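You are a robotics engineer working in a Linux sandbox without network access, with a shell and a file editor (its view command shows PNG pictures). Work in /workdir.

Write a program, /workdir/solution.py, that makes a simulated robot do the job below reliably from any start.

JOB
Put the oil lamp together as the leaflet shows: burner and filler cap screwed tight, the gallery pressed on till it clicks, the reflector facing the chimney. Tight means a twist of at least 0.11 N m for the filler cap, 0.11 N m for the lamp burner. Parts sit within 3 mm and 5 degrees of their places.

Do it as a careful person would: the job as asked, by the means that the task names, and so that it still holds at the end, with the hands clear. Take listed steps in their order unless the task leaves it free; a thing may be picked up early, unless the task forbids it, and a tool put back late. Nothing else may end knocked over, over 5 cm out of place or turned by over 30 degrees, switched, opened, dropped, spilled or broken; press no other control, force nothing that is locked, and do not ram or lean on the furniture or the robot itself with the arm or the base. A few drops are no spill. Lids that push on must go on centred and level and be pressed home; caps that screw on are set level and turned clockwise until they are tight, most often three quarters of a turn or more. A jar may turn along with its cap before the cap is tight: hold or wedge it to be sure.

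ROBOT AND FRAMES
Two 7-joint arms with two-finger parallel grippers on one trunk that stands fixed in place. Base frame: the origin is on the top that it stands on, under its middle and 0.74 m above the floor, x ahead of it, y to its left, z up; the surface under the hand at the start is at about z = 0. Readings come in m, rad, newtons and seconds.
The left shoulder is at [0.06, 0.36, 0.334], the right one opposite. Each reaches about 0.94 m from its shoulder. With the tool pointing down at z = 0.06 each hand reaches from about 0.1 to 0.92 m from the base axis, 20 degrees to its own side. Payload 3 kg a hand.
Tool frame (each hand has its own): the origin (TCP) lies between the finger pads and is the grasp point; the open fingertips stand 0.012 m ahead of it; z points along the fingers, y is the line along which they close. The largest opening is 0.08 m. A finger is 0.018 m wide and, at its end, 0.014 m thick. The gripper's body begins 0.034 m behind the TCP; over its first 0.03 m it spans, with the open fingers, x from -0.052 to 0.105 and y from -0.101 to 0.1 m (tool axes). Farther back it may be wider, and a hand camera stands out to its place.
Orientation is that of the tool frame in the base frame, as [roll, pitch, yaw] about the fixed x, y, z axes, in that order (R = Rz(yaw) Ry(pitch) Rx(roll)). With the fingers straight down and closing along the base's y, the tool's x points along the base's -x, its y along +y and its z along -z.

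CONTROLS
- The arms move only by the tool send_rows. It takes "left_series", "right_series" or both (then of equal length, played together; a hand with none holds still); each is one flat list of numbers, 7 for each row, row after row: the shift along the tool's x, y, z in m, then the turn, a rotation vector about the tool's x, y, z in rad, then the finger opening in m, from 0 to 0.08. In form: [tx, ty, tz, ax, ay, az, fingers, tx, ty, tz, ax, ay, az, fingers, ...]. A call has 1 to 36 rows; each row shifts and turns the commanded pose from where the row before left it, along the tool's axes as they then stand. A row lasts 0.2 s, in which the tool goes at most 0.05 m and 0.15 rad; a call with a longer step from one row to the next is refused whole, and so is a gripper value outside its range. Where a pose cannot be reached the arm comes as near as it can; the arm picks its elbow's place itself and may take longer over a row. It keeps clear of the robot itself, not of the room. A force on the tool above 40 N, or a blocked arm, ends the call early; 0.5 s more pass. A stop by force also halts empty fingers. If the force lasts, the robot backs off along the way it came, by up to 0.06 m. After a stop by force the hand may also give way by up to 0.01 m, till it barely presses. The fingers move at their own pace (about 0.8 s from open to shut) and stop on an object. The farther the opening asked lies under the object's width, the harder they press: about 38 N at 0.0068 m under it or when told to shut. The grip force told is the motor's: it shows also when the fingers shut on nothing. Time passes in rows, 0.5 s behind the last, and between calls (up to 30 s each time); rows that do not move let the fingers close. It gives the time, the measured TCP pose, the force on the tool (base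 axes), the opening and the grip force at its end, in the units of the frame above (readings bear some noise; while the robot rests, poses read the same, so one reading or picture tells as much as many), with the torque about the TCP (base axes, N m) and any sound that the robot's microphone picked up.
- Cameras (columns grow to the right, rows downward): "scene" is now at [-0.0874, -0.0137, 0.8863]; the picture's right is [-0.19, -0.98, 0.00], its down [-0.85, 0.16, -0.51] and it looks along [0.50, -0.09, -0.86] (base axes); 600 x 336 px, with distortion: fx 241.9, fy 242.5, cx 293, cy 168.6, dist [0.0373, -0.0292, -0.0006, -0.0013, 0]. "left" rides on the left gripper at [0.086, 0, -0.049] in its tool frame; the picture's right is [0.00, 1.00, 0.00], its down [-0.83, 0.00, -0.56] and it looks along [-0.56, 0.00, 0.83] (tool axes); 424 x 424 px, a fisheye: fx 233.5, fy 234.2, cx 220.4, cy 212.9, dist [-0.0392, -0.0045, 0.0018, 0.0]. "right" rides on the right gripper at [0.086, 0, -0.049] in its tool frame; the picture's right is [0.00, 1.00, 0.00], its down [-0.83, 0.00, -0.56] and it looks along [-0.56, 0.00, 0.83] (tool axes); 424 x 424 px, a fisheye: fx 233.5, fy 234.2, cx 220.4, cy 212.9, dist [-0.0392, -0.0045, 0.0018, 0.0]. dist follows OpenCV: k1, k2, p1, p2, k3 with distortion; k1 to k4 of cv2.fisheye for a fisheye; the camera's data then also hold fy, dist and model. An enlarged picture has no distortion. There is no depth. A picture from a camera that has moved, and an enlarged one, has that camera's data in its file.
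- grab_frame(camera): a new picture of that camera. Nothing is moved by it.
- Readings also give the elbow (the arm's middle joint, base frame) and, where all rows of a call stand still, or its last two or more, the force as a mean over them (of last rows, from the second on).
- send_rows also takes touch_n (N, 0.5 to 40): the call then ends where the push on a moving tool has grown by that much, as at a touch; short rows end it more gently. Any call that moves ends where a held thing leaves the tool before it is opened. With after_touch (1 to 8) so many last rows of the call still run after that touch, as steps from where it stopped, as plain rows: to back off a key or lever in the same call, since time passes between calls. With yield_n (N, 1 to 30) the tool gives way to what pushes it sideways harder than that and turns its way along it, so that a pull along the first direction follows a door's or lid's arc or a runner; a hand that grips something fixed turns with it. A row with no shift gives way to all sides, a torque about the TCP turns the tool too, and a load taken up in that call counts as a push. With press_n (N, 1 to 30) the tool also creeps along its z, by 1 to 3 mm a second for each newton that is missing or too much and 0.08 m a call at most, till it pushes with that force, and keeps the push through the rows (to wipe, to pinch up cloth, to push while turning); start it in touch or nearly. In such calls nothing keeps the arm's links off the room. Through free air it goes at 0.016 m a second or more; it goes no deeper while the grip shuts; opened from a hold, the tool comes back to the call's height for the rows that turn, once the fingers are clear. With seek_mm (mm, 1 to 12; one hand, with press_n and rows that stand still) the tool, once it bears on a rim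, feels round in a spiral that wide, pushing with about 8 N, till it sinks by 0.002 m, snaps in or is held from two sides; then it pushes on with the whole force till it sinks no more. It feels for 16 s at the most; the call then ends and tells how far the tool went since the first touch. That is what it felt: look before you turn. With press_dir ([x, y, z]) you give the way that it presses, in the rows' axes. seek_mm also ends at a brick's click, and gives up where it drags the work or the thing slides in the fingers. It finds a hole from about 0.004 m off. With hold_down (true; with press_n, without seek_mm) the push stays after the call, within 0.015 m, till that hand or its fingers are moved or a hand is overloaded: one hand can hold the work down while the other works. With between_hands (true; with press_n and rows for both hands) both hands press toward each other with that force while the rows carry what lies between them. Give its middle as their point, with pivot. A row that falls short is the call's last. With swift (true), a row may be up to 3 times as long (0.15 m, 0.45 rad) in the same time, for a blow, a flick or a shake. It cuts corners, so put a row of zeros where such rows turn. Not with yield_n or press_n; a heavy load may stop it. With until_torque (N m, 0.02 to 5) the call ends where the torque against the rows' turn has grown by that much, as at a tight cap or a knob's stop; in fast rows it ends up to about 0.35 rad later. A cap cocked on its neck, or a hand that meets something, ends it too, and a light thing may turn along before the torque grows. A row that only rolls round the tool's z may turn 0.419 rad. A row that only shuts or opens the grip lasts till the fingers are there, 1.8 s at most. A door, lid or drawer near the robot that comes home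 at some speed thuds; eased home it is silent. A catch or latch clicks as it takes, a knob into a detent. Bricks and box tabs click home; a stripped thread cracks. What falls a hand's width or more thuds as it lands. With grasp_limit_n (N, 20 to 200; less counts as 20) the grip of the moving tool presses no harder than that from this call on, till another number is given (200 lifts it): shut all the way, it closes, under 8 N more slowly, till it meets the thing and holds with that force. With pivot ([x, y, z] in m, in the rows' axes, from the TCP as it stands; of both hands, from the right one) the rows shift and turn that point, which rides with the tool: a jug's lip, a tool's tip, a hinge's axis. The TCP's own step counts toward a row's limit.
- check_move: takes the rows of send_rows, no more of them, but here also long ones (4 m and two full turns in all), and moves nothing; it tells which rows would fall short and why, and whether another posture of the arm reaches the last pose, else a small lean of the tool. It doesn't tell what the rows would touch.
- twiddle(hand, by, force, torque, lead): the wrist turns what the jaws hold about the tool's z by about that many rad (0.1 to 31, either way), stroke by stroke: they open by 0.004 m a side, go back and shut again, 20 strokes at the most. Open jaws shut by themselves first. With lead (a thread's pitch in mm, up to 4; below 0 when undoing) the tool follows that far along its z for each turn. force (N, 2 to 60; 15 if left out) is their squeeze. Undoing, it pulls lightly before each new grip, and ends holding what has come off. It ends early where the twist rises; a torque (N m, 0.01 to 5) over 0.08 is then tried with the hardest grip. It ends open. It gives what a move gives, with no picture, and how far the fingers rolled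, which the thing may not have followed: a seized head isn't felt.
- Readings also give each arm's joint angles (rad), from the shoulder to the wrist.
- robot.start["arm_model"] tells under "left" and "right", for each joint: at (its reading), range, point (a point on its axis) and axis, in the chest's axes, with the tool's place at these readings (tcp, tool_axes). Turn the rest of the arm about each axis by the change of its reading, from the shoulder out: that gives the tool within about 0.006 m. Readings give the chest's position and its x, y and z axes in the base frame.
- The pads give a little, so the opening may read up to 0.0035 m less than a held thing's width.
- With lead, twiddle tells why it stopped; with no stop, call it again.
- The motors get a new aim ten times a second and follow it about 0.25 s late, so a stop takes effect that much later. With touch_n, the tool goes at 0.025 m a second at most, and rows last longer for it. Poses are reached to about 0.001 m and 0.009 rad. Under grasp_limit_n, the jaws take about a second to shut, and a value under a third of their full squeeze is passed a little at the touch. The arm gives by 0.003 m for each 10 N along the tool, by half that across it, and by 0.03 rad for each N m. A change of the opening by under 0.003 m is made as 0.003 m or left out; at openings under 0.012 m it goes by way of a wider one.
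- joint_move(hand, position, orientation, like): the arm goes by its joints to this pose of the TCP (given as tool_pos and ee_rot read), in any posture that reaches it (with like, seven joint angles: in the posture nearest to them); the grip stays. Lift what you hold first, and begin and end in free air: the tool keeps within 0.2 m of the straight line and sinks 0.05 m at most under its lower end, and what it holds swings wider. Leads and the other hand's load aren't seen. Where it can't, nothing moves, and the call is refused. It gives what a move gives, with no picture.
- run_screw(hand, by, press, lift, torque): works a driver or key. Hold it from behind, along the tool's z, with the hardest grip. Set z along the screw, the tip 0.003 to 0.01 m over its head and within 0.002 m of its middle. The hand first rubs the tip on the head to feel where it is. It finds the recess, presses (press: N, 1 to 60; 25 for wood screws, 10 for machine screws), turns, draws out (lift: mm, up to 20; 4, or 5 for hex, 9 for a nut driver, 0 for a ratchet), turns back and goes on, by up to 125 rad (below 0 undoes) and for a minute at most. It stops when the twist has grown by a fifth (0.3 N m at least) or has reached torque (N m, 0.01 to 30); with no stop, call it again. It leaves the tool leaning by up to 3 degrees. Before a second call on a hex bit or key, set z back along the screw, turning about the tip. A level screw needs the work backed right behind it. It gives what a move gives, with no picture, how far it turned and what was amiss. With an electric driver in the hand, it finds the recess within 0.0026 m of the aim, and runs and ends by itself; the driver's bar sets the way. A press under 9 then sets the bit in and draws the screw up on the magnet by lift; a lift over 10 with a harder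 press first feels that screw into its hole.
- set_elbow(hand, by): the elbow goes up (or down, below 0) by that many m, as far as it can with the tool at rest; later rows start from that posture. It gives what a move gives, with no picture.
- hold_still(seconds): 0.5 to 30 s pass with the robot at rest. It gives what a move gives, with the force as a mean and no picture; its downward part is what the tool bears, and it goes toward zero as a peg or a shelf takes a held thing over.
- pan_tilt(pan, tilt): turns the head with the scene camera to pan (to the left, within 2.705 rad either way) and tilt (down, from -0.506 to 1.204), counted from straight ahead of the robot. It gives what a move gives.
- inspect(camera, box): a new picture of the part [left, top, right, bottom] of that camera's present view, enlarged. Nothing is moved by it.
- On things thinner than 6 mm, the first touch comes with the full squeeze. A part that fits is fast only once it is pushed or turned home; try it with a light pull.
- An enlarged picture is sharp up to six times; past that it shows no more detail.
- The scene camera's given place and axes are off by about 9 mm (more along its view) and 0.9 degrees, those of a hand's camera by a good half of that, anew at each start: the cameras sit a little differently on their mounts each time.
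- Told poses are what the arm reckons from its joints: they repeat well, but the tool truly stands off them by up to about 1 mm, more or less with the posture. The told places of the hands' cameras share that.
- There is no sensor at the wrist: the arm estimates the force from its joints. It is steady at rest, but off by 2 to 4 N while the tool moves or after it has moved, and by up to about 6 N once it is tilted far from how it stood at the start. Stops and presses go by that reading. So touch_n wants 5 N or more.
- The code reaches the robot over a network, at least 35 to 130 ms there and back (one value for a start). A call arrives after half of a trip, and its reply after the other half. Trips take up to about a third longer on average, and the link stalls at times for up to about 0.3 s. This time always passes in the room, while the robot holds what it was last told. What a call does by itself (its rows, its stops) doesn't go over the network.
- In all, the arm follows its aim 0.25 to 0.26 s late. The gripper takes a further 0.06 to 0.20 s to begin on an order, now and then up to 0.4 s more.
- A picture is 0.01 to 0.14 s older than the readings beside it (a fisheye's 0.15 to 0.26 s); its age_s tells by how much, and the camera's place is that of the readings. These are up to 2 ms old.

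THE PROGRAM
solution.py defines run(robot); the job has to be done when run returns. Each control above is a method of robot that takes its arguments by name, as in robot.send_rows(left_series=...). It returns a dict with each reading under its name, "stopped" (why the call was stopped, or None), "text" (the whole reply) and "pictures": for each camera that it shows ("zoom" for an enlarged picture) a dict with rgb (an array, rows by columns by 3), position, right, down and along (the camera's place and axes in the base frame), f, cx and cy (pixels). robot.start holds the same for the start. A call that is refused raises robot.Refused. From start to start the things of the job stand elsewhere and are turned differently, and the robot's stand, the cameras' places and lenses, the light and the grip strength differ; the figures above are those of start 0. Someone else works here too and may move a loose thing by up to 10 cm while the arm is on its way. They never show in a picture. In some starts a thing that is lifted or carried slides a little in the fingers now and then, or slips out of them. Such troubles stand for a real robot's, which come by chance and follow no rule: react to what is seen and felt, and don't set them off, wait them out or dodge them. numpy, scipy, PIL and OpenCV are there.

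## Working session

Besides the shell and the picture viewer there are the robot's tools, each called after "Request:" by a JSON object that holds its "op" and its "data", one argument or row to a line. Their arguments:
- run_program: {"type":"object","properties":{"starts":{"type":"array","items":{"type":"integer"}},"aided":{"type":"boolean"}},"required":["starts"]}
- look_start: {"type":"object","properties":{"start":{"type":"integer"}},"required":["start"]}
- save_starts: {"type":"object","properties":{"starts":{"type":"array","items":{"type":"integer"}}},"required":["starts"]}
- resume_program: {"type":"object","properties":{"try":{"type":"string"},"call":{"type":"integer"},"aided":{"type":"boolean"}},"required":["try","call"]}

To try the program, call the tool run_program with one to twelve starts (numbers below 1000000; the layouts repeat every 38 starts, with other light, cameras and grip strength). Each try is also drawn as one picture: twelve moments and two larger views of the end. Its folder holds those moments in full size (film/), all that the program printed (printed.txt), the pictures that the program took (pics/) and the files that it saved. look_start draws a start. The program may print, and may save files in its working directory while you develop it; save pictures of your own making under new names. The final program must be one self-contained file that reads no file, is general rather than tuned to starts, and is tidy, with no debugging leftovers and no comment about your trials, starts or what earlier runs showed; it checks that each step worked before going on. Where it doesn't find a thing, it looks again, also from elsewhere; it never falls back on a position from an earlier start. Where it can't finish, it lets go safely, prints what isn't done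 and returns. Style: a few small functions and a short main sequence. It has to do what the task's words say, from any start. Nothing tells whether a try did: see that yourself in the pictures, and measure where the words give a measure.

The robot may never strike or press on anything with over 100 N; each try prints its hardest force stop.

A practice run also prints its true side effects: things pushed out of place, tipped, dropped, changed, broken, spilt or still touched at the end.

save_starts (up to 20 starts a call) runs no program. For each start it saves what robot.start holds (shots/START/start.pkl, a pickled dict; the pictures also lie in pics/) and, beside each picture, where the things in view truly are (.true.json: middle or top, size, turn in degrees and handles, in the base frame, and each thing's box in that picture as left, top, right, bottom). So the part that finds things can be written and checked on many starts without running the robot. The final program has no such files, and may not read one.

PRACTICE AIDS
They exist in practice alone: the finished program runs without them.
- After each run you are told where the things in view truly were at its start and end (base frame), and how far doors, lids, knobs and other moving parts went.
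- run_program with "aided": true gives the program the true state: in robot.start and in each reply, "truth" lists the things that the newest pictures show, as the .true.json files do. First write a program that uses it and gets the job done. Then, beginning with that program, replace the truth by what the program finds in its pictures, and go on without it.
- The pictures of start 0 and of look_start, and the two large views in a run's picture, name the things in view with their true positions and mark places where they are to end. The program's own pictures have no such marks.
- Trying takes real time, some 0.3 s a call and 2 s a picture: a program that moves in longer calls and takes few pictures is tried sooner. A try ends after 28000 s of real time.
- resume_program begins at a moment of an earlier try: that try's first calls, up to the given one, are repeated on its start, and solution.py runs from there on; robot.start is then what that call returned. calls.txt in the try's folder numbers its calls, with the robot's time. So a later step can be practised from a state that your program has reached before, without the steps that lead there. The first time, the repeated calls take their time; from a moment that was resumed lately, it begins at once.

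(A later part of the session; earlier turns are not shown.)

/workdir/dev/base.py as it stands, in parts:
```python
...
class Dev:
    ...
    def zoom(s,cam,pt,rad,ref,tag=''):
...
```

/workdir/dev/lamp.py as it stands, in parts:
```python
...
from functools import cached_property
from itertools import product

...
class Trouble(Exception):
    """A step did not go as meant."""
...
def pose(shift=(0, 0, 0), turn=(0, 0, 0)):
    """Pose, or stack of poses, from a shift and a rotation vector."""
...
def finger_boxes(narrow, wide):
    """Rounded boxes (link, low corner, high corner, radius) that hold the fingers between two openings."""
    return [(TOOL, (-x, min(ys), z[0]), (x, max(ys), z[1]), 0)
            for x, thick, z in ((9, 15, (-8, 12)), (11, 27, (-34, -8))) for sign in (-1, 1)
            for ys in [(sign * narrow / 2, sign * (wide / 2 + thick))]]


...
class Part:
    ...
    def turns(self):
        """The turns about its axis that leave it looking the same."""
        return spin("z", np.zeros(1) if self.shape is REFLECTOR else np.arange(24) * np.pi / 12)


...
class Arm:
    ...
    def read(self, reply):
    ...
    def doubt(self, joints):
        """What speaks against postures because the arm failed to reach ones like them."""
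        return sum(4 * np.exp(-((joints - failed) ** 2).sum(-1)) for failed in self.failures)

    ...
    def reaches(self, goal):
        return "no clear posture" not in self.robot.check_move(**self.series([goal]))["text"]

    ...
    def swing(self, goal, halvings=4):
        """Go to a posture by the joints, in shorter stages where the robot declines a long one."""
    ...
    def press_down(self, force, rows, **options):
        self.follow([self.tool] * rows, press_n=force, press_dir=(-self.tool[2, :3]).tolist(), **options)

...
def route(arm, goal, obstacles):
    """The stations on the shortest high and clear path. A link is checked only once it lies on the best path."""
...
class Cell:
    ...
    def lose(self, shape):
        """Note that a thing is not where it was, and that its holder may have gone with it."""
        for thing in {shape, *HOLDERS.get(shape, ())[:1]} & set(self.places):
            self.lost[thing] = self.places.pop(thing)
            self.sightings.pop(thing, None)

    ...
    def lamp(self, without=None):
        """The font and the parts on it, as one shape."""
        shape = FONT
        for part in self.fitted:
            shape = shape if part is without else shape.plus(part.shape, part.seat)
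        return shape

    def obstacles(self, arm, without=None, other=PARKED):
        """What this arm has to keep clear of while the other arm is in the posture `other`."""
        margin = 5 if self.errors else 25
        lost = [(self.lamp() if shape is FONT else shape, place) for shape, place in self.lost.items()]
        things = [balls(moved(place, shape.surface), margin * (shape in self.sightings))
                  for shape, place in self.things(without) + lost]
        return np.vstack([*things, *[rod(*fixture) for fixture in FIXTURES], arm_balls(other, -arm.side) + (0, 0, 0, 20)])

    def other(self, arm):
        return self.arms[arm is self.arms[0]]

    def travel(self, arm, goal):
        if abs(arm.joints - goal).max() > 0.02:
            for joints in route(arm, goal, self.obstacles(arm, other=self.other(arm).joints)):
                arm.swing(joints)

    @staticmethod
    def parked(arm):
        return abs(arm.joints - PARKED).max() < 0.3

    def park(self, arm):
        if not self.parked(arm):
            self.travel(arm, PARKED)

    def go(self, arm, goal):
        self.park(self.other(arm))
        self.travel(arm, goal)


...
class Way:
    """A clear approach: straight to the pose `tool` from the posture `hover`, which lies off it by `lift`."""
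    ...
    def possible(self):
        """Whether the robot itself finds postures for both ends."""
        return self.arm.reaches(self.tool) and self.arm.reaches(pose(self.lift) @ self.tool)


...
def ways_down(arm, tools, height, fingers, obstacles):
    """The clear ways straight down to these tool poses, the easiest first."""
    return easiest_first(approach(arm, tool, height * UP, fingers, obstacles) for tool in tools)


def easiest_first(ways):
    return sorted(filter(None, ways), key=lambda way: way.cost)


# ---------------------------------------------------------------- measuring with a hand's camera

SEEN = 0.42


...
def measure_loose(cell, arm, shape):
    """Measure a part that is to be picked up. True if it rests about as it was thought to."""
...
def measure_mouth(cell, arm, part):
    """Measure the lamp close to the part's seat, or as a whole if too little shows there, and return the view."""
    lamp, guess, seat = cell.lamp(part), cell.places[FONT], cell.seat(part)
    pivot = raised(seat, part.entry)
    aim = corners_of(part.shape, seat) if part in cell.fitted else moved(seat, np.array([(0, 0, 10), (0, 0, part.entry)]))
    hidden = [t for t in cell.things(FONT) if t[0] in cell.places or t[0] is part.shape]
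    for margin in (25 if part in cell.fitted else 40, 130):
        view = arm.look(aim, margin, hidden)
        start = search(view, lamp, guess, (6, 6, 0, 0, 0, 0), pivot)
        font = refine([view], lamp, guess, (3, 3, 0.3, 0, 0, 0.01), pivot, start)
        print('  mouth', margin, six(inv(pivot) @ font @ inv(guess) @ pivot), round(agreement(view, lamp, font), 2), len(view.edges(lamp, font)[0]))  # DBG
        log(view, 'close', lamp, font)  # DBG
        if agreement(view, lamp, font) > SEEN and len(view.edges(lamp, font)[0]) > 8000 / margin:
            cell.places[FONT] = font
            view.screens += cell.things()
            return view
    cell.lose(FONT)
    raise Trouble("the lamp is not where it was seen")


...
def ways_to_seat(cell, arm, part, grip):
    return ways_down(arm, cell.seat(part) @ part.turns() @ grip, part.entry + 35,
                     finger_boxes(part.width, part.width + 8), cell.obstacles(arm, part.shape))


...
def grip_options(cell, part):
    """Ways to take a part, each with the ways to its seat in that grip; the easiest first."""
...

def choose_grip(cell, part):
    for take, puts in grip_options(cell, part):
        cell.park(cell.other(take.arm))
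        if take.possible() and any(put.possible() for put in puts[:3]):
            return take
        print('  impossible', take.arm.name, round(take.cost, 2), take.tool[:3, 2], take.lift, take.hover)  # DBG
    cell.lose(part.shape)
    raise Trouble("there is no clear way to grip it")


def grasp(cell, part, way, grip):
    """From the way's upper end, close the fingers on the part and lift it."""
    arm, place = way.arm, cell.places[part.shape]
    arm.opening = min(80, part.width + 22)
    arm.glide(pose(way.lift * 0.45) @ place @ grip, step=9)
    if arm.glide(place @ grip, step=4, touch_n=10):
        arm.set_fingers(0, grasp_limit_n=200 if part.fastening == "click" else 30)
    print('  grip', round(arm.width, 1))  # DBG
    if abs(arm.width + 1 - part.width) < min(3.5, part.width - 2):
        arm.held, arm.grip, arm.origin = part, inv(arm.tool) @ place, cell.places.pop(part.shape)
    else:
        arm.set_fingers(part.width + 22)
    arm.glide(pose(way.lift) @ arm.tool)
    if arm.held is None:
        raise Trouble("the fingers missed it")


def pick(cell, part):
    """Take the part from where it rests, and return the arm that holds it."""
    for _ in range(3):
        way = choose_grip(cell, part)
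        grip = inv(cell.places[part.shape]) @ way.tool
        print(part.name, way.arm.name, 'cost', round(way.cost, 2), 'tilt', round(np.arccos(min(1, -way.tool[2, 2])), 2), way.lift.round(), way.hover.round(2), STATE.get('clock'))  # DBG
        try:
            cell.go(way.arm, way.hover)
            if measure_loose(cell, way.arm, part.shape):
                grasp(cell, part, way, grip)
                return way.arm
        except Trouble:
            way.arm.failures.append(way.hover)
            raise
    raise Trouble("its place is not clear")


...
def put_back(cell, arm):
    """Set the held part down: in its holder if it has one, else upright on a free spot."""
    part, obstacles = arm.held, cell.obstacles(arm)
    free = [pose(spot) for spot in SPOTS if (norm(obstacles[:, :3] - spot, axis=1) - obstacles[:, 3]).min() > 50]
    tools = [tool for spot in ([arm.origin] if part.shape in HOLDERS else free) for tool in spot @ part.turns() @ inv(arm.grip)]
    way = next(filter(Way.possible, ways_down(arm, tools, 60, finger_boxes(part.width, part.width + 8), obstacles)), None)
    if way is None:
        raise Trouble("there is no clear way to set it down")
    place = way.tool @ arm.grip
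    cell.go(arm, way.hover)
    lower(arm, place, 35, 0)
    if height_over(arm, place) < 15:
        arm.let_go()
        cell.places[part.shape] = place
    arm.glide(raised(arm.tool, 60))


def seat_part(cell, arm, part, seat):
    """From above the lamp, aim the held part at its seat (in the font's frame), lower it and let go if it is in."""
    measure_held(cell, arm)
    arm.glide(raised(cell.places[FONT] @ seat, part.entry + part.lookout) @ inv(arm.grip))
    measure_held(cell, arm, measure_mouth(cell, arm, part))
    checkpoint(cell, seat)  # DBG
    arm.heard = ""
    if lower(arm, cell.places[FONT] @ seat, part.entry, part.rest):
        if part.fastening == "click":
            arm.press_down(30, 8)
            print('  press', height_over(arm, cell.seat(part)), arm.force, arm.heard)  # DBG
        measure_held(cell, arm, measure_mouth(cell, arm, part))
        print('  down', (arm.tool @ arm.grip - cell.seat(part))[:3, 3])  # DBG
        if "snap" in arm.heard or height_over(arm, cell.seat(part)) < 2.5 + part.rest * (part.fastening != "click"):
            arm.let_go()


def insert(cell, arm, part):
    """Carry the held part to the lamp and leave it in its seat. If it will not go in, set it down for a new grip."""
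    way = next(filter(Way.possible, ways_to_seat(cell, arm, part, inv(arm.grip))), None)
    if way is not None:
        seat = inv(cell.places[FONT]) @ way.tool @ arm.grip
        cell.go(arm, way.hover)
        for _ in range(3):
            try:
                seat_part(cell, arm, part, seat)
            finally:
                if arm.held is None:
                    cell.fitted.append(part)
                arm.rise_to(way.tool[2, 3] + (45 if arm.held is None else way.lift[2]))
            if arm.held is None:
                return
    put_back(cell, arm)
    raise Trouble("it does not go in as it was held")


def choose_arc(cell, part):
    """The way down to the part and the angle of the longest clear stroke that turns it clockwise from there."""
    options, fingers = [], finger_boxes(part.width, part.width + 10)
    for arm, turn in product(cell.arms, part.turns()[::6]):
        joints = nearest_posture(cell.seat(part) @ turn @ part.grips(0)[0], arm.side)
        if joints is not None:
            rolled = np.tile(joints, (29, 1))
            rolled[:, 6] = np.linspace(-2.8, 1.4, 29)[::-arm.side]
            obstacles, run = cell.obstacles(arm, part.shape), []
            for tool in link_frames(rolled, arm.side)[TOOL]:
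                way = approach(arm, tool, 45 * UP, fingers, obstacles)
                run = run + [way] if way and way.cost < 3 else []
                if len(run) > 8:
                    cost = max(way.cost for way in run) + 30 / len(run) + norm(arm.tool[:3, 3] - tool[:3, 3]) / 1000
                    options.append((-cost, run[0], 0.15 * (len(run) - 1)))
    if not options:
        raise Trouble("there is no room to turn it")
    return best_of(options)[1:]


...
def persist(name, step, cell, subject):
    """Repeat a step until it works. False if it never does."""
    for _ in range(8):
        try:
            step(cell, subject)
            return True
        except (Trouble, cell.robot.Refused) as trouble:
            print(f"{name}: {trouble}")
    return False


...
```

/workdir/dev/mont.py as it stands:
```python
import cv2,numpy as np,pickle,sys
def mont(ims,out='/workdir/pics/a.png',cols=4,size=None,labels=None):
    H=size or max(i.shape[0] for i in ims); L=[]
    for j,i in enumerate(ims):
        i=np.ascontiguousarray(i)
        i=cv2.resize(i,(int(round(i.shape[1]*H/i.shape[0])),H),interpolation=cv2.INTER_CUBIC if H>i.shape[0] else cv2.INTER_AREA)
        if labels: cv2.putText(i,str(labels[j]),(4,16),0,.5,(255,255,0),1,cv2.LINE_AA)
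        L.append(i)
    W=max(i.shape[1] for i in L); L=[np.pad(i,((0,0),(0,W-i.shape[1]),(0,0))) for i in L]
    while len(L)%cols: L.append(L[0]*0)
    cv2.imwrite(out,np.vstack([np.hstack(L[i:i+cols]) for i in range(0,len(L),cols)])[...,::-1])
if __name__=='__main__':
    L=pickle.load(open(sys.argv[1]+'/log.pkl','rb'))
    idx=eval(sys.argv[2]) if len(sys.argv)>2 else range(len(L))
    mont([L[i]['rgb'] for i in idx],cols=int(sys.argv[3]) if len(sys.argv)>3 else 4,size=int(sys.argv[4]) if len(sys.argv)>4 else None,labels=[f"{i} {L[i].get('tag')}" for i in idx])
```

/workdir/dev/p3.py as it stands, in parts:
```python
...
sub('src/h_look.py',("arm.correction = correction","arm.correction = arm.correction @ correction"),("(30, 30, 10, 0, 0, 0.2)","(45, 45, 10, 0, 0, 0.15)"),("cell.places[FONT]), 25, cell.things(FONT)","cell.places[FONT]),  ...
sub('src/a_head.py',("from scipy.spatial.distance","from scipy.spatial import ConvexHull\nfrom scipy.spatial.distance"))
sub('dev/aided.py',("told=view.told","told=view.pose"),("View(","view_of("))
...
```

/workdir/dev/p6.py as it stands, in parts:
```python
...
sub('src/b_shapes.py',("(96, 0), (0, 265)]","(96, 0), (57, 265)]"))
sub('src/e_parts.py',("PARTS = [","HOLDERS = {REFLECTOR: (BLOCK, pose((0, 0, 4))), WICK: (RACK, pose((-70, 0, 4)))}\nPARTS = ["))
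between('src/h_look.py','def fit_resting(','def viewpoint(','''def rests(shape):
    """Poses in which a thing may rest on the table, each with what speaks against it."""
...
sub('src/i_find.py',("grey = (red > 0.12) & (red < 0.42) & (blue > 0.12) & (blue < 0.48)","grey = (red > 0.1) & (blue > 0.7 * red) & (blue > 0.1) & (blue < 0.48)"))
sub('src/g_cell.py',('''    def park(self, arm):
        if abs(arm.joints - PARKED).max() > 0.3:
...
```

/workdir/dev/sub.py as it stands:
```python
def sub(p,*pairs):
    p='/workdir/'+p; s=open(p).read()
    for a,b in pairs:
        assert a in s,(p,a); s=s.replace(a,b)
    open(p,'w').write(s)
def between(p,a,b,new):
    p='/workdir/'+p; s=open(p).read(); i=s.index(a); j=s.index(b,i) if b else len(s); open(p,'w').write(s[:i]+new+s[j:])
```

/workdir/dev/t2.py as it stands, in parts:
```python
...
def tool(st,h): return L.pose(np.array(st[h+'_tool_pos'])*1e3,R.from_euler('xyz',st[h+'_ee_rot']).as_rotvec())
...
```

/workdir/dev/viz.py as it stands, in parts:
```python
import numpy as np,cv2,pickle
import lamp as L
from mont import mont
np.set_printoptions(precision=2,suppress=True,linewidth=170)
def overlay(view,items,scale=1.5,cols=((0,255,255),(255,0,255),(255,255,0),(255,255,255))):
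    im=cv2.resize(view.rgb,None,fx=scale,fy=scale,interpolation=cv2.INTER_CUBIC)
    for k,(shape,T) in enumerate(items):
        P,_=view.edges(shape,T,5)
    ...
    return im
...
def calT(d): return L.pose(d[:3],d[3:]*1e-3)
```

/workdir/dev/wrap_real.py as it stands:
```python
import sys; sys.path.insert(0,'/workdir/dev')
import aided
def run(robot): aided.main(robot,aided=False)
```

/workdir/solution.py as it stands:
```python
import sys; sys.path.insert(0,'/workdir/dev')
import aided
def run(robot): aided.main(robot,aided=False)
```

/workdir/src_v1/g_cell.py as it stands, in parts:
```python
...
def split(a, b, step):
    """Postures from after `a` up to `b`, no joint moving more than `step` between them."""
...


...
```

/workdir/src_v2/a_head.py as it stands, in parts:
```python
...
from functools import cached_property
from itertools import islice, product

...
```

```bash
cd /workdir && for s in 163 178 189 174 152 171; do echo == $s; grep -A22 "^reflector " runs/024_start$s/out.txt | cut -c1-150 | grep -v "^  @\|block\|grip\|lamp is put"; done
```

```text
== 163
reflector right cost 1.19 tilt 1.05 [ 0.  0. 60.] [ 0.23  0.67  0.81  1.73 -0.91  1.99 -3.45] 764.8
  loose [  478.32   -90.03     3.97    18.24   -17.18 -1553.04] [-2.06 -0.29] 0.65 T[473.0, -89.0, 97.0, 4.0]
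  held 0 ([0.1, 0.2, -0.0, 0.4], 0.81) ([0.3, 0.2, 0.3, 0.3], 0.8) ([0.1, 0.2, 2.9, 15.9], 0.78)
  mouth 40 [ -0.22   2.04   0.34   0.     0.   -10.14] 0.77 518
  held 0 ([-0.1, -0.1, 0.1, -0.6], 0.79) ([0.8, 0.0, 5.5, 0.6], 0.81) ([-0.2, 0.0, -0.2, -42.5], 0.81)
  over [ 0.76 -0.37 38.42]
  in 557 [ 1.06  0.43 33.89] [-0.8  2.2  1.3] True
  seek 558 [ 0.93 -0.24 -0.06] [-0.4  1.2  2.5]  it sank and bears a
  mouth 40 [-0.42 -0.25  0.26  0.    0.    2.84] 0.67 641
  held 0 ([0.1, -0.0, 0.1, -0.3], 0.78) ([0.6, 0.0, 4.6, 0.2], 0.77) ([0.2, 0.1, 5.2, 7.7], 0.78)
  down [ 1.39 -1.01 -0.36]
  mouth 25 [ 0.02 -0.13 -0.13  0.    0.    3.74] 0.58 597
  fitted [ 0.   -0.03  4.83 14.46  1.36 -3.35] 0.64 T[254.0, -103.0, 111.0, 18.0]
== 178
reflector left cost 0.51 tilt 0.75 [ 0.  0. 60.] [-0.29  0.41  1.07  2.47 -0.32 -0.18 -0.3 ] 799.8
  loose [  444.26  -121.81     3.97    11.61   -10.03 -1278.84] [ 1.39 -0.71] 0.71 T[442.0, -123.0, 97.0, 4.0]
  held 0 ([-0.2, -0.0, 0.0, -0.6], 0.76) ([-0.6, -0.1, 6.1, -0.2], 0.77) ([0.3, -0.1, 4.7, -31.3], 0.79)
  mouth 40 [-0.54  0.38  0.15  0.    0.    3.74] 0.74 605
  held 0 ([0.7, -0.0, 0.0, 3.2], 0.76) ([0.6, -0.0, 5.4, 0.2], 0.77) ([0.4, -0.1, 4.4, -42.1], 0.77)
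  over [-0.08 -0.91 38.29]
  in 526 [ 0.83 -1.52 33.21] [-0.1 -0.9  2.2] True
  seek 527 [-0.21  1.05 -1.04] [-2.7 -1.3  1.2] it sank and bears ag
  mouth 40 [-0.26  0.09  0.16  0.    0.    3.44] 0.73 558
  held 0 ([-0.3, 0.0, 0.1, -0.7], 0.73) ([-1.1, 0.0, 3.4, -0.4], 0.76) ([-0.1, -0.0, 5.0, -12.7], 0.75)
  down [-1.11  0.86 -0.89]
  mouth 25 [ 0.45 -0.54 -0.25  0.    0.    3.73] 0.56 576
  fitted [ -0.    -0.02  -2.29  23.19  -1.04 -17.01] 0.81 T[167.0, 92.0, 111.0, 18.0]
== 189
reflector right cost 0.65 tilt 1.05 [ 0.  0. 60.] [-0.42 -0.17  0.16  2.72  1.05  1.32 -2.6 ] 685.0
  loose [  407.97  -253.15     3.96    13.56   -12.75 -1511.5 ] [-3.28  0.45] 0.71 T[404.0, -254.0, 97.0, 4.0]
    route 130 [0, np.int32(120), np.int32(1)] 4.7 [23. 32.]
  held 0 ([-0.0, 0.2, 0.1, -0.3], 0.81) ([-0.3, 0.1, 3.9, -0.3], 0.8) ([-0.0, 0.1, 2.7, -36.4], 0.81)
  mouth 40 [-4.15  0.47  0.12  0.    0.   -2.69] 0.6 275
  held 0 ([-0.1, 0.2, 0.0, -0.1], 0.8) ([0.1, 0.2, 0.7, 0.3], 0.8) ([-0.2, 0.1, -3.5, -65.2], 0.8)
  over [ 1.03  0.83 37.65]
  in 475 [1.03 0.83 2.  ] [-2.5  0.6 -2.9] False
  mouth 40 [ 2.88 -0.18 -0.09  0.    0.   10.14] 0.69 452
  held 0 ([0.0, -0.1, 0.1, -0.7], 0.78) ([-0.1, -0.1, 3.5, -0.1], 0.78) ([0.2, -0.1, 2.6, -9.0], 0.78)
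  down [-1.05 -1.85  2.11]
  mouth 25 [ 0.19  0.1   0.01  0.    0.   -1.9 ] 0.64 536
  fitted [-0.01 -0.02 -0.69 18.23 -5.63  5.48] 0.68 T[207.0, 81.0, 111.0, 18.0]
== 174
reflector right cost 3.45 tilt 0.9 [ 0.  0. 60.] [-1.82  0.55  1.44  2.82 -2.15 -0.43  0.59] 701.0
    route 301 [0, np.int32(74), np.int32(65), np.int32(1)] 8.0 [20. 29.]
  loose [  378.83  -208.45     3.92    12.39   -14.59 -1948.44] [-0.89 -0.64] 0.75 T[377.0, -208.0, 97.0, 4.0]
    route 187 [0, np.int32(2), np.int32(32), np.int32(44), np.int32(1)] 9.0 [22. 32.]
  held 0 ([0.1, 0.2, 0.0, 0.1], 0.79) ([0.2, 0.2, 0.0, 0.1], 0.79) ([0.1, 0.2, 0.2, 2.4], 0.78)
  mouth 40 [-0.47 -0.24 -0.11  0.    0.   -0.82] 0.74 536
  held 0 ([0.2, 0.2, 0.0, 0.4], 0.76) ([0.7, 0.3, 3.1, 0.4], 0.79) ([0.1, 0.3, 1.7, 85.2], 0.8)
  over [ 0.49 -0.83 37.69]
  in 468 [ 0.49 -0.83  2.  ] [-0.2 -0.5 -0.4] False
  mouth 40 [ 0.49 -0.07  0.37  0.    0.   -7.26] 0.74 463
  held 0 ([-0.0, 0.0, 0.0, -0.2], 0.76) ([-0.2, 0.1, 0.5, -0.1], 0.79) ([0.1, 0.1, -0.5, -25.0], 0.8)
  down [-0.54 -0.81  3.  ]
  mouth 25 [ 0.05  0.3  -0.12  0.    0.   -3.72] 0.63 523
  fitted [-0.   -0.05 -0.83 17.24 -2.28  8.29] 0.72 T[403.0, 43.0, 111.0, 18.0]
== 152
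reflector right cost 1.11 tilt 1.05 [ 0.  0. 60.] [-0.65 -0.35  0.14  2.88  0.83  1.47 -2.69] 666.8
  loose [  315.75  -306.42     3.99    18.4    -18.82 -1482.2 ] [-0.75  1.19] 0.77 T[311.0, -307.0, 97.0, 4.0]
  held 0 ([-0.0, 0.1, 0.0, -0.2], 0.8) ([-0.0, 0.1, 0.6, 0.0], 0.8) ([-0.1, 0.1, 0.6, 0.4], 0.8)
  mouth 40 [ 0.08  0.19  0.07  0.    0.   -0.06] 0.74 308
  held 0 ([-0.2, 0.3, 0.1, -1.1], 0.82) ([0.8, 0.2, 5.0, 0.9], 0.78) ([-0.3, 0.2, 1.2, -25.0], 0.79)
  over [-0.35 -0.68 37.71]
  in 465 [-0.35 -0.68  2.  ] [ 0.3  0.3 -0.2] False
  mouth 40 [ 0.13 -0.32 -0.04  0.    0.    0.48] 0.67 495
  held 0 ([0.1, 0.1, 0.1, -0.2], 0.82) ([0.3, 0.0, 5.0, 0.2], 0.77) ([-0.3, 0.1, -1.4, -38.7], 0.8)
  down [-0.69 -0.24  1.93]
  mouth 25 [ 0.11  0.56 -0.1   0.    0.   -6.55] 0.62 520
  fitted [-0.01  0.02 -1.89 20.97 -4.   16.18] 0.8 T[219.0, -68.0, 111.0, 18.0]
== 171
reflector right cost 0.32 tilt 1.05 [ 0.  0. 60.] [ 0.61  0.6   0.24  1.6  -0.22  2.01 -3.17] 779.3
  loose [  392.43   -76.31     3.98     8.59   -16.96 -2199.07] [ 1.86 -0.84] 0.73 T[391.0, -75.0, 97.0, 4.0]
  held 0 ([0.0, -0.0, -0.0, 0.2], 0.81) ([0.0, -0.0, -0.1, 0.2], 0.81) ([-0.1, 0.0, 0.3, -69.8], 0.82)
  mouth 40 [ 1.61  0.5  -0.23  0.    0.   -8.38] 0.72 547
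  held 0 ([-0.3, -0.1, 0.1, -1.4], 0.79) ([-0.8, 0.1, 4.1, -0.8], 0.78) ([-0.8, -0.0, -5.9, -76.9], 0.8)
  over [ 1.26 -0.26 37.64]
  in 534 [ 1.26 -0.26  2.  ] [0.  1.1 3.3] False
  mouth 40 [-0.9   0.24  0.35  0.    0.    5.2 ] 0.69 596
  held 0 ([-0.1, 0.0, 0.1, -0.5], 0.75) ([-0.1, 0.1, 3.1, -0.2], 0.74) ([0.1, 0.1, 2.1, -28.2], 0.73)
  down [ 1.03 -0.85  1.86]
  mouth 25 [ 0.51 -0.77 -0.06  0.    0.    4.97] 0.6 597
  fitted [  0.01  -0.03   0.38   9.67   6.17 -16.86] 0.7 T[348.0, 76.0, 111.0, 18.0]
```

```bash
cd /workdir && grep -h "  press" runs/02[014]*/out.txt runs/01*/out.txt 2>/dev/null | cut -c1-110; echo; grep "held [12]" runs/02[014]*/out.txt | python3 -c "
import sys,re,ast
for l in sys.stdin:
    k=int(l.split('held')[1].split()[0]); o=re.findall(r'\(\[(.*?)\], ([\d.]+)\)',l); v=[float(x) for x in o[k][0].split(',')]
    if abs(v[2])>2 or k==2: print(l.split('/')[1],k,v,o[0][1],o[k][1])
"; grep -h "  ! " runs/02[014]*/out.txt | grep -v "snap\|twist\|MOVED" | cut -c1-150 | head -30
```

```text
  press -1.7156116238965922 [-4.2 12.8 31.8] snap
  press -0.3247841546357364 [-3.8 -9.5 30.2] snap
  press -1.5332614022773043 [-1.3  9.3 28.6] snap
  press -1.2116415199806312 [-5.4  4.4 31. ] snap
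  press -0.3609614778793997 [-6.   8.9 30.3] snap
  press -1.590516525442851 [-1.2 11.1 29.8] snap
  press -0.47653118165138153 [-4.4  8.2 28.9] snap
  press -4.201818781173785 [-3.6  3.2 29.4] snap
  press -2.052421481699241 [-6.2  9.9 29. ] snap
  press -1.3460583739197318 [ -2.4 -13.4  29.9] snap
  press -1.4138174623758317 [-7.  10.2 29.2] snap
  press [-0.5  -0.82 -0.57] [-3.7 11.9 27.6] snap
  press [ 0.63 -1.02 -0.91] [-4.7  9.6 27.5] snap
  press [-0.65 -0.66 -0.62] [-10.3  11.6  27.5] snap
  press [-0.13  1.33 -0.47] [-3.9 -5.8 26.5] snap

021_start114 1 [-0.5, -0.1, -5.0, 3.1] 0.37 0.66
021_start125 1 [-0.3, 0.4, 2.3, -0.4] 0.28 0.89
021_start125 1 [-2.3, 0.3, 2.8, -0.2] 0.54 0.78
021_start133 1 [-3.7, 0.3, 4.5, -1.3] 0.5 0.84
021_start138 1 [-2.6, -0.0, 2.2, -0.6] 0.62 0.86
021_start138 1 [-2.4, 0.3, 3.5, -2.5] 0.57 0.85
021_start138 1 [-2.5, 0.1, 2.5, -0.7] 0.68 0.74
024_start163 1 [-1.1, 0.5, 4.4, -1.4] 0.18 0.88
024_start163 1 [-1.3, -0.0, 3.2, 3.8] 0.27 0.91
024_start163 1 [-0.2, 0.4, 2.4, 0.7] 0.51 0.78
024_start163 1 [-1.6, 0.1, 2.6, 3.8] 0.57 0.66
```

```bash
cd /workdir/dev && cat > /tmp/e.py <<'E'
from sub import *
sub('src/e_parts.py',("np.arange(24) * np.pi / 12)","np.arange(48) * np.pi / 24)"))
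sub('src/g_cell.py',('''        """Whether the robot itself finds postures for both ends."""
        return self.arm.reaches(self.tool) and self.arm.reaches(pose(self.lift) @ self.tool)''',
'''        """Whether the robot itself finds postures for both ends, and nothing like it has failed."""
        return self.arm.doubt(self.hover) < 2 and all(map(self.arm.reaches, (self.tool, pose(self.lift) @ self.tool)))'''),
('''    return sorted(filter(None, ways), key=lambda way: way.cost)
''','''    return sorted(filter(None, ways), key=lambda way: way.cost)


def likeliest(ways):
    """The first way that the robot confirms, or else the easiest one; None if there are none."""
    return next(filter(Way.possible, ways[:12]), ways[0] if ways else None)
'''))
sub('src/h_look.py',("> 8000 / margin:","> 100:"))
between('src/j_job.py','def choose_grip','def grasp','''def choose_grip(cell, part):
    """The first way to take a part that the robot confirms, or else the easiest one."""
    unconfirmed = []
    for take, puts in islice(grip_options(cell, part), 30):
        cell.park(cell.other(take.arm))
        if take.possible() and any(map(Way.possible, puts[:4])):
            return take
        print('  impossible', take.arm.name, round(take.cost, 2), take.tool[:3, 2], take.lift, take.hover)  # DBG
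        unconfirmed.append(take)
    if not unconfirmed:
        cell.lose(part.shape)
        raise Trouble("there is no clear way to grip it")
    return unconfirmed[0]


''')
sub('src/a_head.py',("import product","import islice, product"))
sub('src/j_job.py',('''    if arm.held is None:
        raise Trouble("the fingers missed it")''','''    if arm.held is None:
        arm.failures.append(way.hover)
        raise Trouble("the fingers missed it")'''),
('''        try:
            cell.go(way.arm, way.hover)
            if measure_loose(cell, way.arm, part.shape):
                grasp(cell, part, way, grip)
                return way.arm
        except Trouble:
            way.arm.failures.append(way.hover)
            raise
''','''        cell.go(way.arm, way.hover)
        if measure_loose(cell, way.arm, part.shape):
            grasp(cell, part, way, grip)
            return way.arm
'''),
("    way = next(filter(Way.possible, ways_down(arm, tools, 60, finger_boxes(part.width, part.width + 8), obstacles)), None)","    way = likeliest(ways_down(arm, tools, 60, finger_boxes(part.width, part.width + 8), obstacles))"),
("    way = next(filter(Way.possible, ways_to_seat(cell, arm, part, inv(arm.grip))), None)","    way = likeliest(ways_to_seat(cell, arm, part, inv(arm.grip)))"),
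("part.turns()[::6]","part.turns()[::12]"),("    for _ in range(8):","    for _ in range(10):"),
('''            arm.press_down(30, 8)
''','''            for f in (8, 11, 14, 17, 20, 24): arm.heard or arm.press_down(f, 4) or arm.heard and print('  snapped at', f, arm.force)  # DBG
            arm.press_down(30, 8)
'''))
sub('src/g_cell.py',('''            for joints in route(arm, goal, self.obstacles(arm, other=self.other(arm).joints)):
                arm.swing(joints)
''','''            try:
                for joints in route(arm, goal, self.obstacles(arm, other=self.other(arm).joints)):
                    arm.swing(joints)
            except Trouble:
                arm.failures.append(goal)
                raise
'''))
open('/workdir/dev/build.py','w').write('''import glob,sys,ast,re
src=''.join(open(f).read() for f in sorted(glob.glob('/workdir/src/*.py')))
src=re.sub(r'\\n*(\\n# -{20,})',r'\\n\\n\\1',src).rstrip()+'\\n'
open('/workdir/dev/lamp.py','w').write(src)
final=''.join(l for l in src.splitlines(True) if not l.rstrip().endswith('# DBG'))
open('/workdir/dev/final.py','w').write(final)
tree=ast.parse(final); used=[n.id for n in ast.walk(tree) if isinstance(n,ast.Name) and isinstance(n.ctx,ast.Load)]+[n.attr for n in ast.walk(tree) if isinstance(n,ast.Attribute) and isinstance(n.ctx,ast.Load)]
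defs=[n.name for n in ast.walk(tree) if isinstance(n,(ast.FunctionDef,ast.ClassDef))]+[a.asname or a.name for n in ast.walk(tree) if isinstance(n,(ast.Import,ast.ImportFrom)) for a in n.names]+[n.id for n in ast.walk(tree) if isinstance(n,ast.Name) and isinstance(n.ctx,ast.Store)]+[n.attr for n in ast.walk(tree) if isinstance(n,ast.Attribute) and isinstance(n.ctx,ast.Store)]
import builtins
args=[a.arg for n in ast.walk(tree) if isinstance(n,ast.arguments) for a in n.args+[x for x in (n.vararg,n.kwarg) if x]]+[n.name for n in ast.walk(tree) if isinstance(n,ast.ExceptHandler)]
print('unused',sorted(set(defs)-set(used)-{'run','__init__','_'}),'undefined',sorted({n.id for n in ast.walk(tree) if isinstance(n,ast.Name)}-set(defs)-set(args)-set(dir(builtins))),'lines',final.count('\\n'),'long',[i+1 for i,l in enumerate(final.splitlines()) if len(l)>125])
''')
E
PYTHONPATH=.:$PYTHONPATH python3 /tmp/e.py && python3 build.py && python3 t7.py "[3,11,22,26,37]" && cd .. && cp dev/final.py solution.py
```

```text
unused [] undefined [] lines 1418 long [133, 714, 750, 792, 997, 1275]
3 r0.3/0.9/1.6 l0.0/0.2/0.6 [l4.2] r0.6/0.2/0.6 r0.3/0.5/0.3 [r4.2] r0.0/1.3/1.0 l0.6/0.6/0.2 r1.1/0.6/0.3 18
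11 l0.0/6.9/1.0 r0.6/0.4/1.8 [l4.2] l0.3/0.6/0.4 l0.0/0.1/0.3 [l4.2] l0.0/0.0/0.7 l0.0/0.5/0.9 l0.6/0.2/0.2 r1.1/1.2/0.9 27
22 r0.0/0.9/1.0 r0.8/1.7/0.3 [r4.2] r0.0/0.1/0.4 r0.0/0.2/0.3 [l4.0] l0.3/0.5/0.5 l0.0/1.3/0.9 l0.6/0.2/0.2 r1.1/3.2/0.6 17
26 r0.8/1.8/2.9 r0.0/0.2/1.0 [r1.5] r0.3/0.1/0.5 l0.6/0.9/0.6 [r4.2] r0.3/0.5/0.7 r0.0/1.3/0.9 l0.3/0.1/1.3 l0.9/1.6/0.5 24
37 l0.3/5.4/0.9 r0.0/0.2/0.6 [r4.2] r0.0/2.3/0.4 r0.0/0.9/0.3 [r4.2] r0.0/0.1/0.7 l0.0/0.5/1.1 l0.0/3.0/0.2 r1.1/0.6/0.5 14
```

Request:
{"op": "run_program", "data": {
  "starts": [191,192]
}}

```text
start 191: the program ran to its end; ended at 1259 s after 830 calls; force stops 0; side effects: none; picture: runs/025_start191/film.png
truly, at the start (base frame, m): oil lamp font middle [0.296, 0.017, 0.056], turned 103.0 degrees; filler sieve middle [0.278, 0.353, 0.011], turned 66.0 degrees; round wick middle [0.516, 0.267, 0.045], turned -97.0 degrees; flame spreader middle [0.192, 0.331, 0.014], turned -174.0 degrees; glass chimney middle [0.124, -0.193, 0.075], turned 21.0 degrees; lamp reflector middle [0.309, -0.286, 0.097], turned -91.0 degrees; filler cap middle [0.297, 0.207, 0.013], turned -26.0 degrees; lamp burner middle [0.324, 0.444, 0.022], turned 154.0 degrees; chimney gallery middle [0.486, -0.014, 0.013], turned -110.0 degrees; lamp leaflet middle [0.673, 0.065, 0.133], turned -92.0 degrees; lamp parts rack middle [0.507, 0.198, 0.008], turned -97.0 degrees; slotted block middle [0.312, -0.286, 0.018], turned -91.0 degrees
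truly, at the end (base frame, m): oil lamp font middle [0.296, 0.017, 0.056], turned 103.0 degrees; filler sieve middle [0.288, 0.084, 0.076], turned -100.0 degrees; round wick middle [0.3, 0.028, 0.071], turned -16.0 degrees; flame spreader middle [0.301, 0.028, 0.112], turned -153.0 degrees; glass chimney middle [0.3, 0.029, 0.169], turned 56.0 degrees; lamp reflector middle [0.22, 0.008, 0.111], turned 101.0 degrees; filler cap middle [0.287, 0.085, 0.079], turned 168.0 degrees; lamp burner middle [0.301, 0.028, 0.085], turned 73.0 degrees; chimney gallery middle [0.301, 0.028, 0.102], turned -44.0 degrees
chimney: it is not where it was seen
chimney: it is not where it was seen
chimney: it is not where it was seen
chimney: it is not where it was seen
chimney: it is not where it was seen
chimney: it is not where it was seen
chimney: it is not where it was seen
chimney: it is not where it was seen
chimney: it is not where it was seen
The lamp is put together.

start 192: the program ran to its end; ended at 485 s after 353 calls; force stops 0; side effects: none; picture: runs/025_start192/film.png
truly, at the start (base frame, m): oil lamp font middle [0.355, -0.108, 0.056], turned -160.0 degrees; filler sieve middle [0.118, 0.233, 0.011], turned 61.0 degrees; round wick middle [0.39, 0.223, 0.045], turned -99.0 degrees; flame spreader middle [0.289, 0.234, 0.014], turned 97.0 degrees; glass chimney middle [0.299, -0.356, 0.075], turned -107.0 degrees; lamp reflector middle [0.425, -0.286, 0.097], turned -99.0 degrees; filler cap middle [0.602, 0.159, 0.013], turned 115.0 degrees; lamp burner middle [0.479, 0.114, 0.022], turned -92.0 degrees; chimney gallery middle [0.164, -0.018, 0.013], turned 63.0 degrees; lamp parts rack middle [0.38, 0.154, 0.008], turned -99.0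 degrees; slotted block middle [0.428, -0.287, 0.018], turned -99.0 degrees; lamp leaflet middle [0.665, -0.099, 0.133], turned -87.0 degrees
truly, at the end (base frame, m): oil lamp font middle [0.351, -0.109, 0.056], turned -163.0 degrees; round wick middle [0.39, 0.223, 0.045], turned -99.0 degrees; flame spreader middle [0.289, 0.234, 0.014], turned 97.0 degrees; glass chimney middle [0.299, -0.356, 0.075], turned -107.0 degrees; lamp reflector middle [0.425, -0.286, 0.097], turned -99.0 degrees; filler cap middle [0.284, -0.122, 0.085], turned 177.0 degrees; lamp burner middle [0.479, 0.114, 0.022], turned -92.0 degrees; chimney gallery middle [0.164, -0.018, 0.013], turned 63.0 degrees
filler cap: it is not on the lamp
filler cap: there is no clear way to grip it
filler cap: there is no clear way to grip it
filler cap: there is no clear way to grip it
filler cap: there is no clear way to grip it
filler cap: there is no clear way to grip it
filler cap: there is no clear way to grip it
filler cap: there is no clear way to grip it
filler cap: there is no clear way to grip it
filler cap: there is no clear way to grip it
Not done: filler cap, wick, burner, flame spreader, gallery, chimney, reflector
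```

```bash
cd /workdir && ls runs/025_start192/pics | grep png | tr '\n' ' ' | cut -c1-1500; echo; sed -n 50,135p runs/025_start192/calls.txt | cut -c1-170
```

```text
000_left.png 000_right.png 000_scene.png 007_scene.png 008_zoom.png 009_zoom.png 010_zoom.png 011_zoom.png 012_zoom.png 013_zoom.png 014_zoom.png 015_zoom.png 016_zoom.png 017_zoom.png 018_zoom.png 019_zoom.png 026_zoom.png 030_zoom.png 034_zoom.png 037_zoom.png 047_zoom.png 051_zoom.png 055_zoom.png 059_zoom.png 088_zoom.png 101_zoom.png 104_zoom.png 105_zoom.png 106_zoom.png 110_zoom.png 113_zoom.png 114_zoom.png 119_zoom.png 129_zoom.png 142_zoom.png 145_zoom.png 146_zoom.png 150_zoom.png 155_zoom.png 156_zoom.png 162_zoom.png 171_scene.png 172_zoom.png 173_zoom.png 174_zoom.png 175_zoom.png 176_zoom.png 177_zoom.png 178_zoom.png 179_zoom.png 180_zoom.png 181_zoom.png 182_zoom.png 183_zoom.png 189_zoom.png 197_scene.png 198_zoom.png 199_zoom.png 200_zoom.png 201_zoom.png 202_zoom.png 203_zoom.png 204_zoom.png 205_zoom.png 206_zoom.png 207_zoom.png 208_zoom.png 209_zoom.png 215_zoom.png 223_scene.png 224_zoom.png 225_zoom.png 226_zoom.png 227_zoom.png 228_zoom.png 229_zoom.png 230_zoom.png 231_zoom.png 232_zoom.png 233_zoom.png 234_zoom.png 235_zoom.png 241_zoom.png 248_scene.png 249_zoom.png 250_zoom.png 251_zoom.png 252_zoom.png 253_zoom.png 254_zoom.png 255_zoom.png 256_zoom.png 257_zoom.png 258_zoom.png 259_zoom.png 260_zoom.png 266_zoom.png 273_scene.png 274_zoom.png 275_zoom.png 276_zoom.png 277_zoom.png 278_zoom.png 279_zoom.png 280_zoom.png 281_zoom.png 282_zoom.png 283_zoom.png 284_zoom.png 285_zoom.png 291_zoom.png 298_scene.png 299_zoom.png 300_zoom.png 301_zoom.

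50 86.4 s check_move
51 86.5 s check_move
52 88.5 s check_move
53 88.5 s check_move
54 88.6 s check_move
55 88.7 s check_move
56 88.7 s check_move
57 88.8 s check_move
58 88.9 s check_move
59 90.1 s check_move
60 90.2 s check_move
61 90.3 s check_move
62 92.2 s joint_move
63 94.9 s joint_move
64 96.9 s joint_move
65 97.0 s check_move
66 97.0 s check_move
67 97.1 s check_move
68 97.2 s check_move
69 99.9 s joint_move
70 102.5 s joint_move
71 104.6 s joint_move
72 105.7 s hold_still
73 105.8 s inspect
74 107.4 s send_rows
75 109.3 s send_rows
76 110.9 s send_rows
77 112.1 s send_rows
78 112.5 s check_move
79 112.5 s check_move
80 114.8 s joint_move
81 117.2 s joint_move
82 118.6 s joint_move
83 119.7 s hold_still
84 119.8 s inspect
85 121.2 s send_rows
86 122.2 s hold_still
87 122.3 s inspect
88 122.6 s inspect
89 122.9 s inspect
90 124.6 s send_rows
91 125.7 s hold_still
92 125.7 s inspect
93 127.5 s send_rows
94 128.6 s hold_still
95 128.6 s inspect
96 128.9 s inspect
97 130.9 s send_rows
98 132.4 s send_rows
99 133.4 s hold_still
100 133.5 s inspect
101 137.1 s check_move
102 137.2 s check_move
103 137.3 s check_move
104 137.3 s check_move
105 140.8 s joint_move
106 143.6 s joint_move
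107 145.0 s joint_move
108 146.1 s hold_still
109 146.1 s inspect
110 147.7 s send_rows
111 149.6 s send_rows
112 151.2 s send_rows
113 152.4 s send_rows
114 152.8 s check_move
115 152.8 s check_move
116 155.8 s joint_move
117 158.4 s joint_move
118 159.8 s joint_move
119 160.8 s hold_still
120 160.9 s inspect
121 162.5 s send_rows
122 163.6 s hold_still
123 163.6 s inspect
124 164.3 s inspect
125 166.3 s send_rows
126 167.3 s hold_still
127 167.4 s inspect
128 169.3 s send_rows
129 186.7 s send_rows
130 187.8 s hold_still
131 187.8 s inspect
132 188.3 s inspect
133 191.0 s send_rows
134 192.5 s send_rows
135 196.0 s joint_move
```

View /workdir/runs/025_start192/film.png

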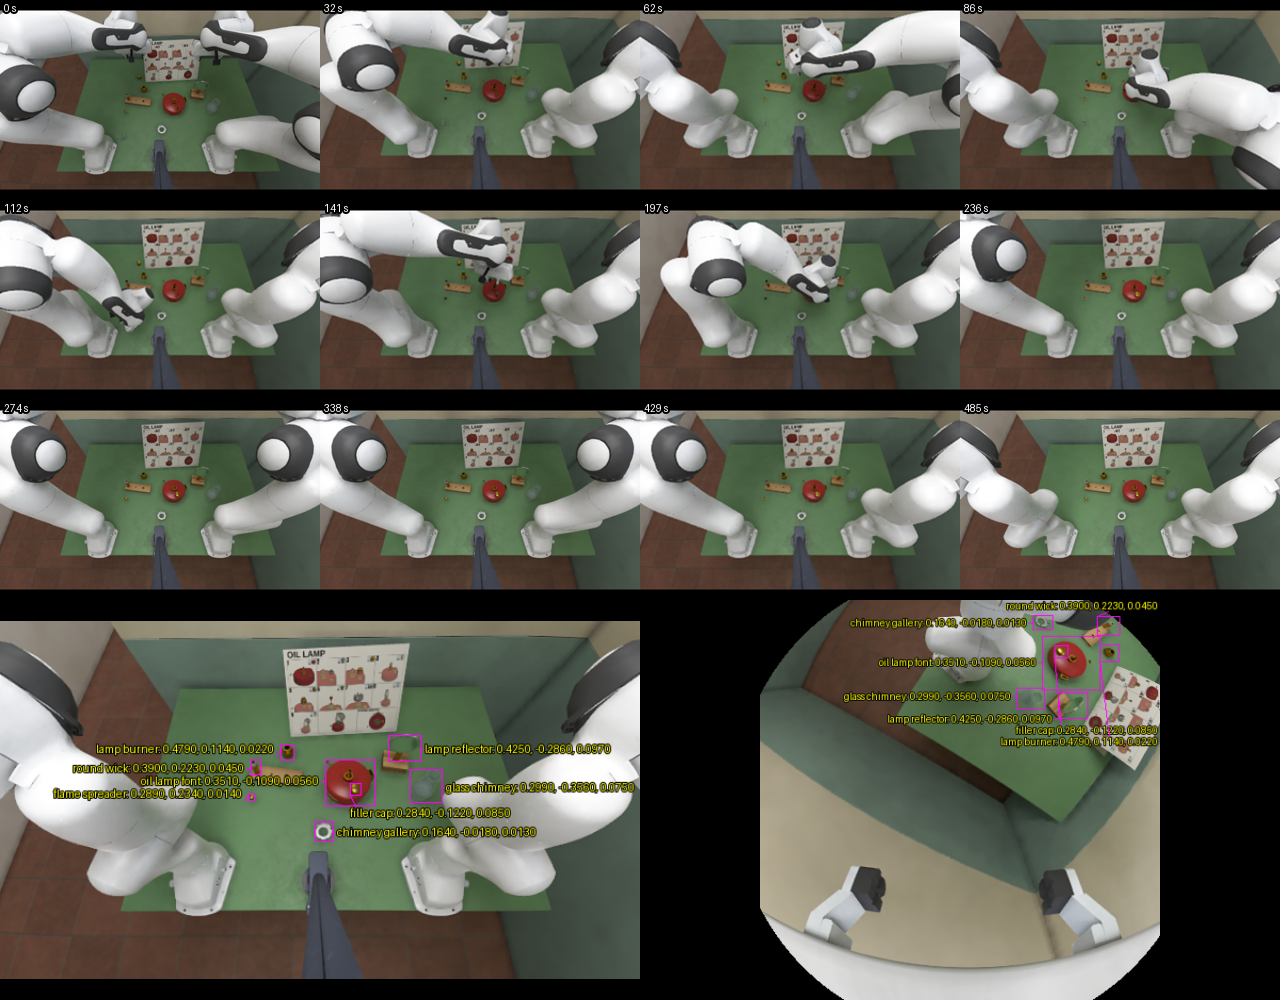

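```bash
cd /workdir/dev && python3 - <<'E'
from viz import *
ims=[cv2.resize(cv2.imread(f'/workdir/runs/025_start192/pics/{n}_zoom.png')[...,::-1],(400,400)) for n in ('119','129','142','145','146','150','155','156','162')]
ims+=[cv2.resize(cv2.imread(f)[...,::-1],(400,400)) for f in sorted(__import__('glob').glob('/workdir/runs/025_start191/pics/*zoom.png'))[-22:-19]]
mont(ims,cols=4)
E
```

```text
(no output)
```

View /workdir/pics/a.png

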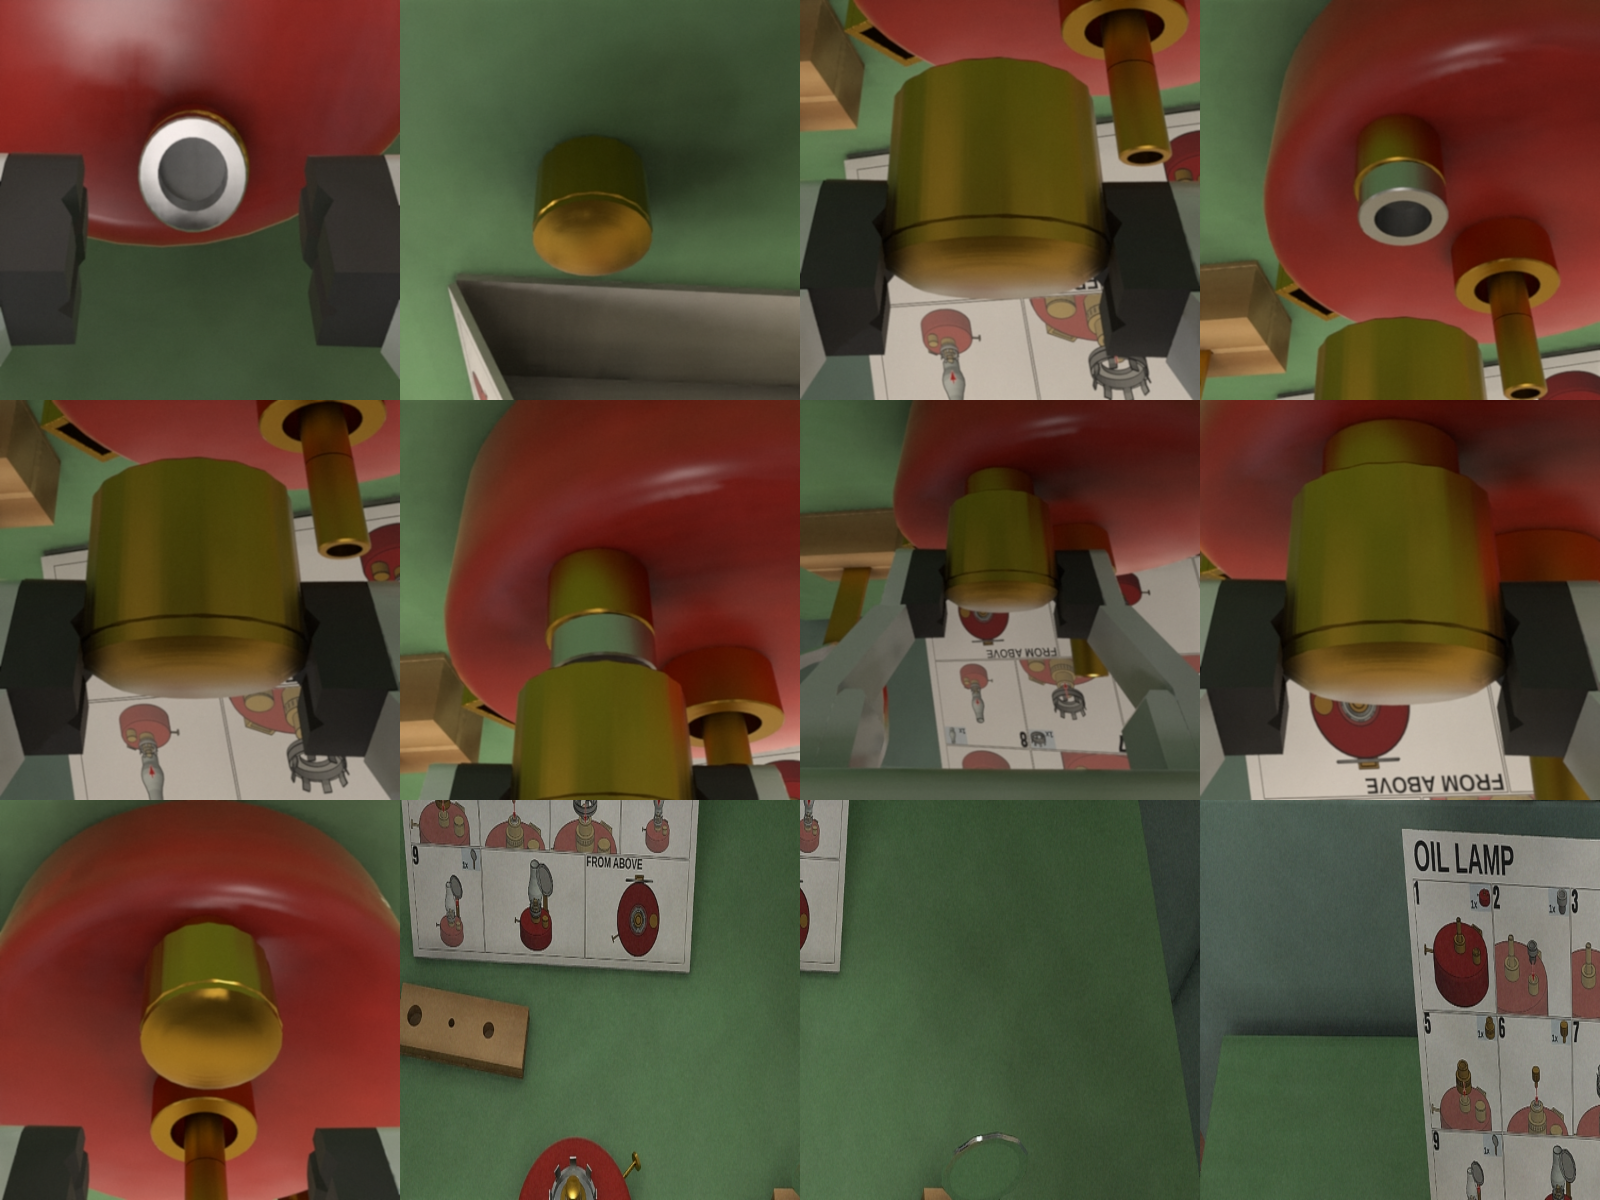

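```bash
cd /workdir && cp dev/wrap_real.py solution.py && sed -i 's/    for _ in range(10):/    for _ in range(STATE.get("tries", 4)):  # TMP/' dev/lamp.py && grep -n TMP dev/lamp.py
```

```text
1435:    for _ in range(STATE.get("tries", 4)):  # TMP
```

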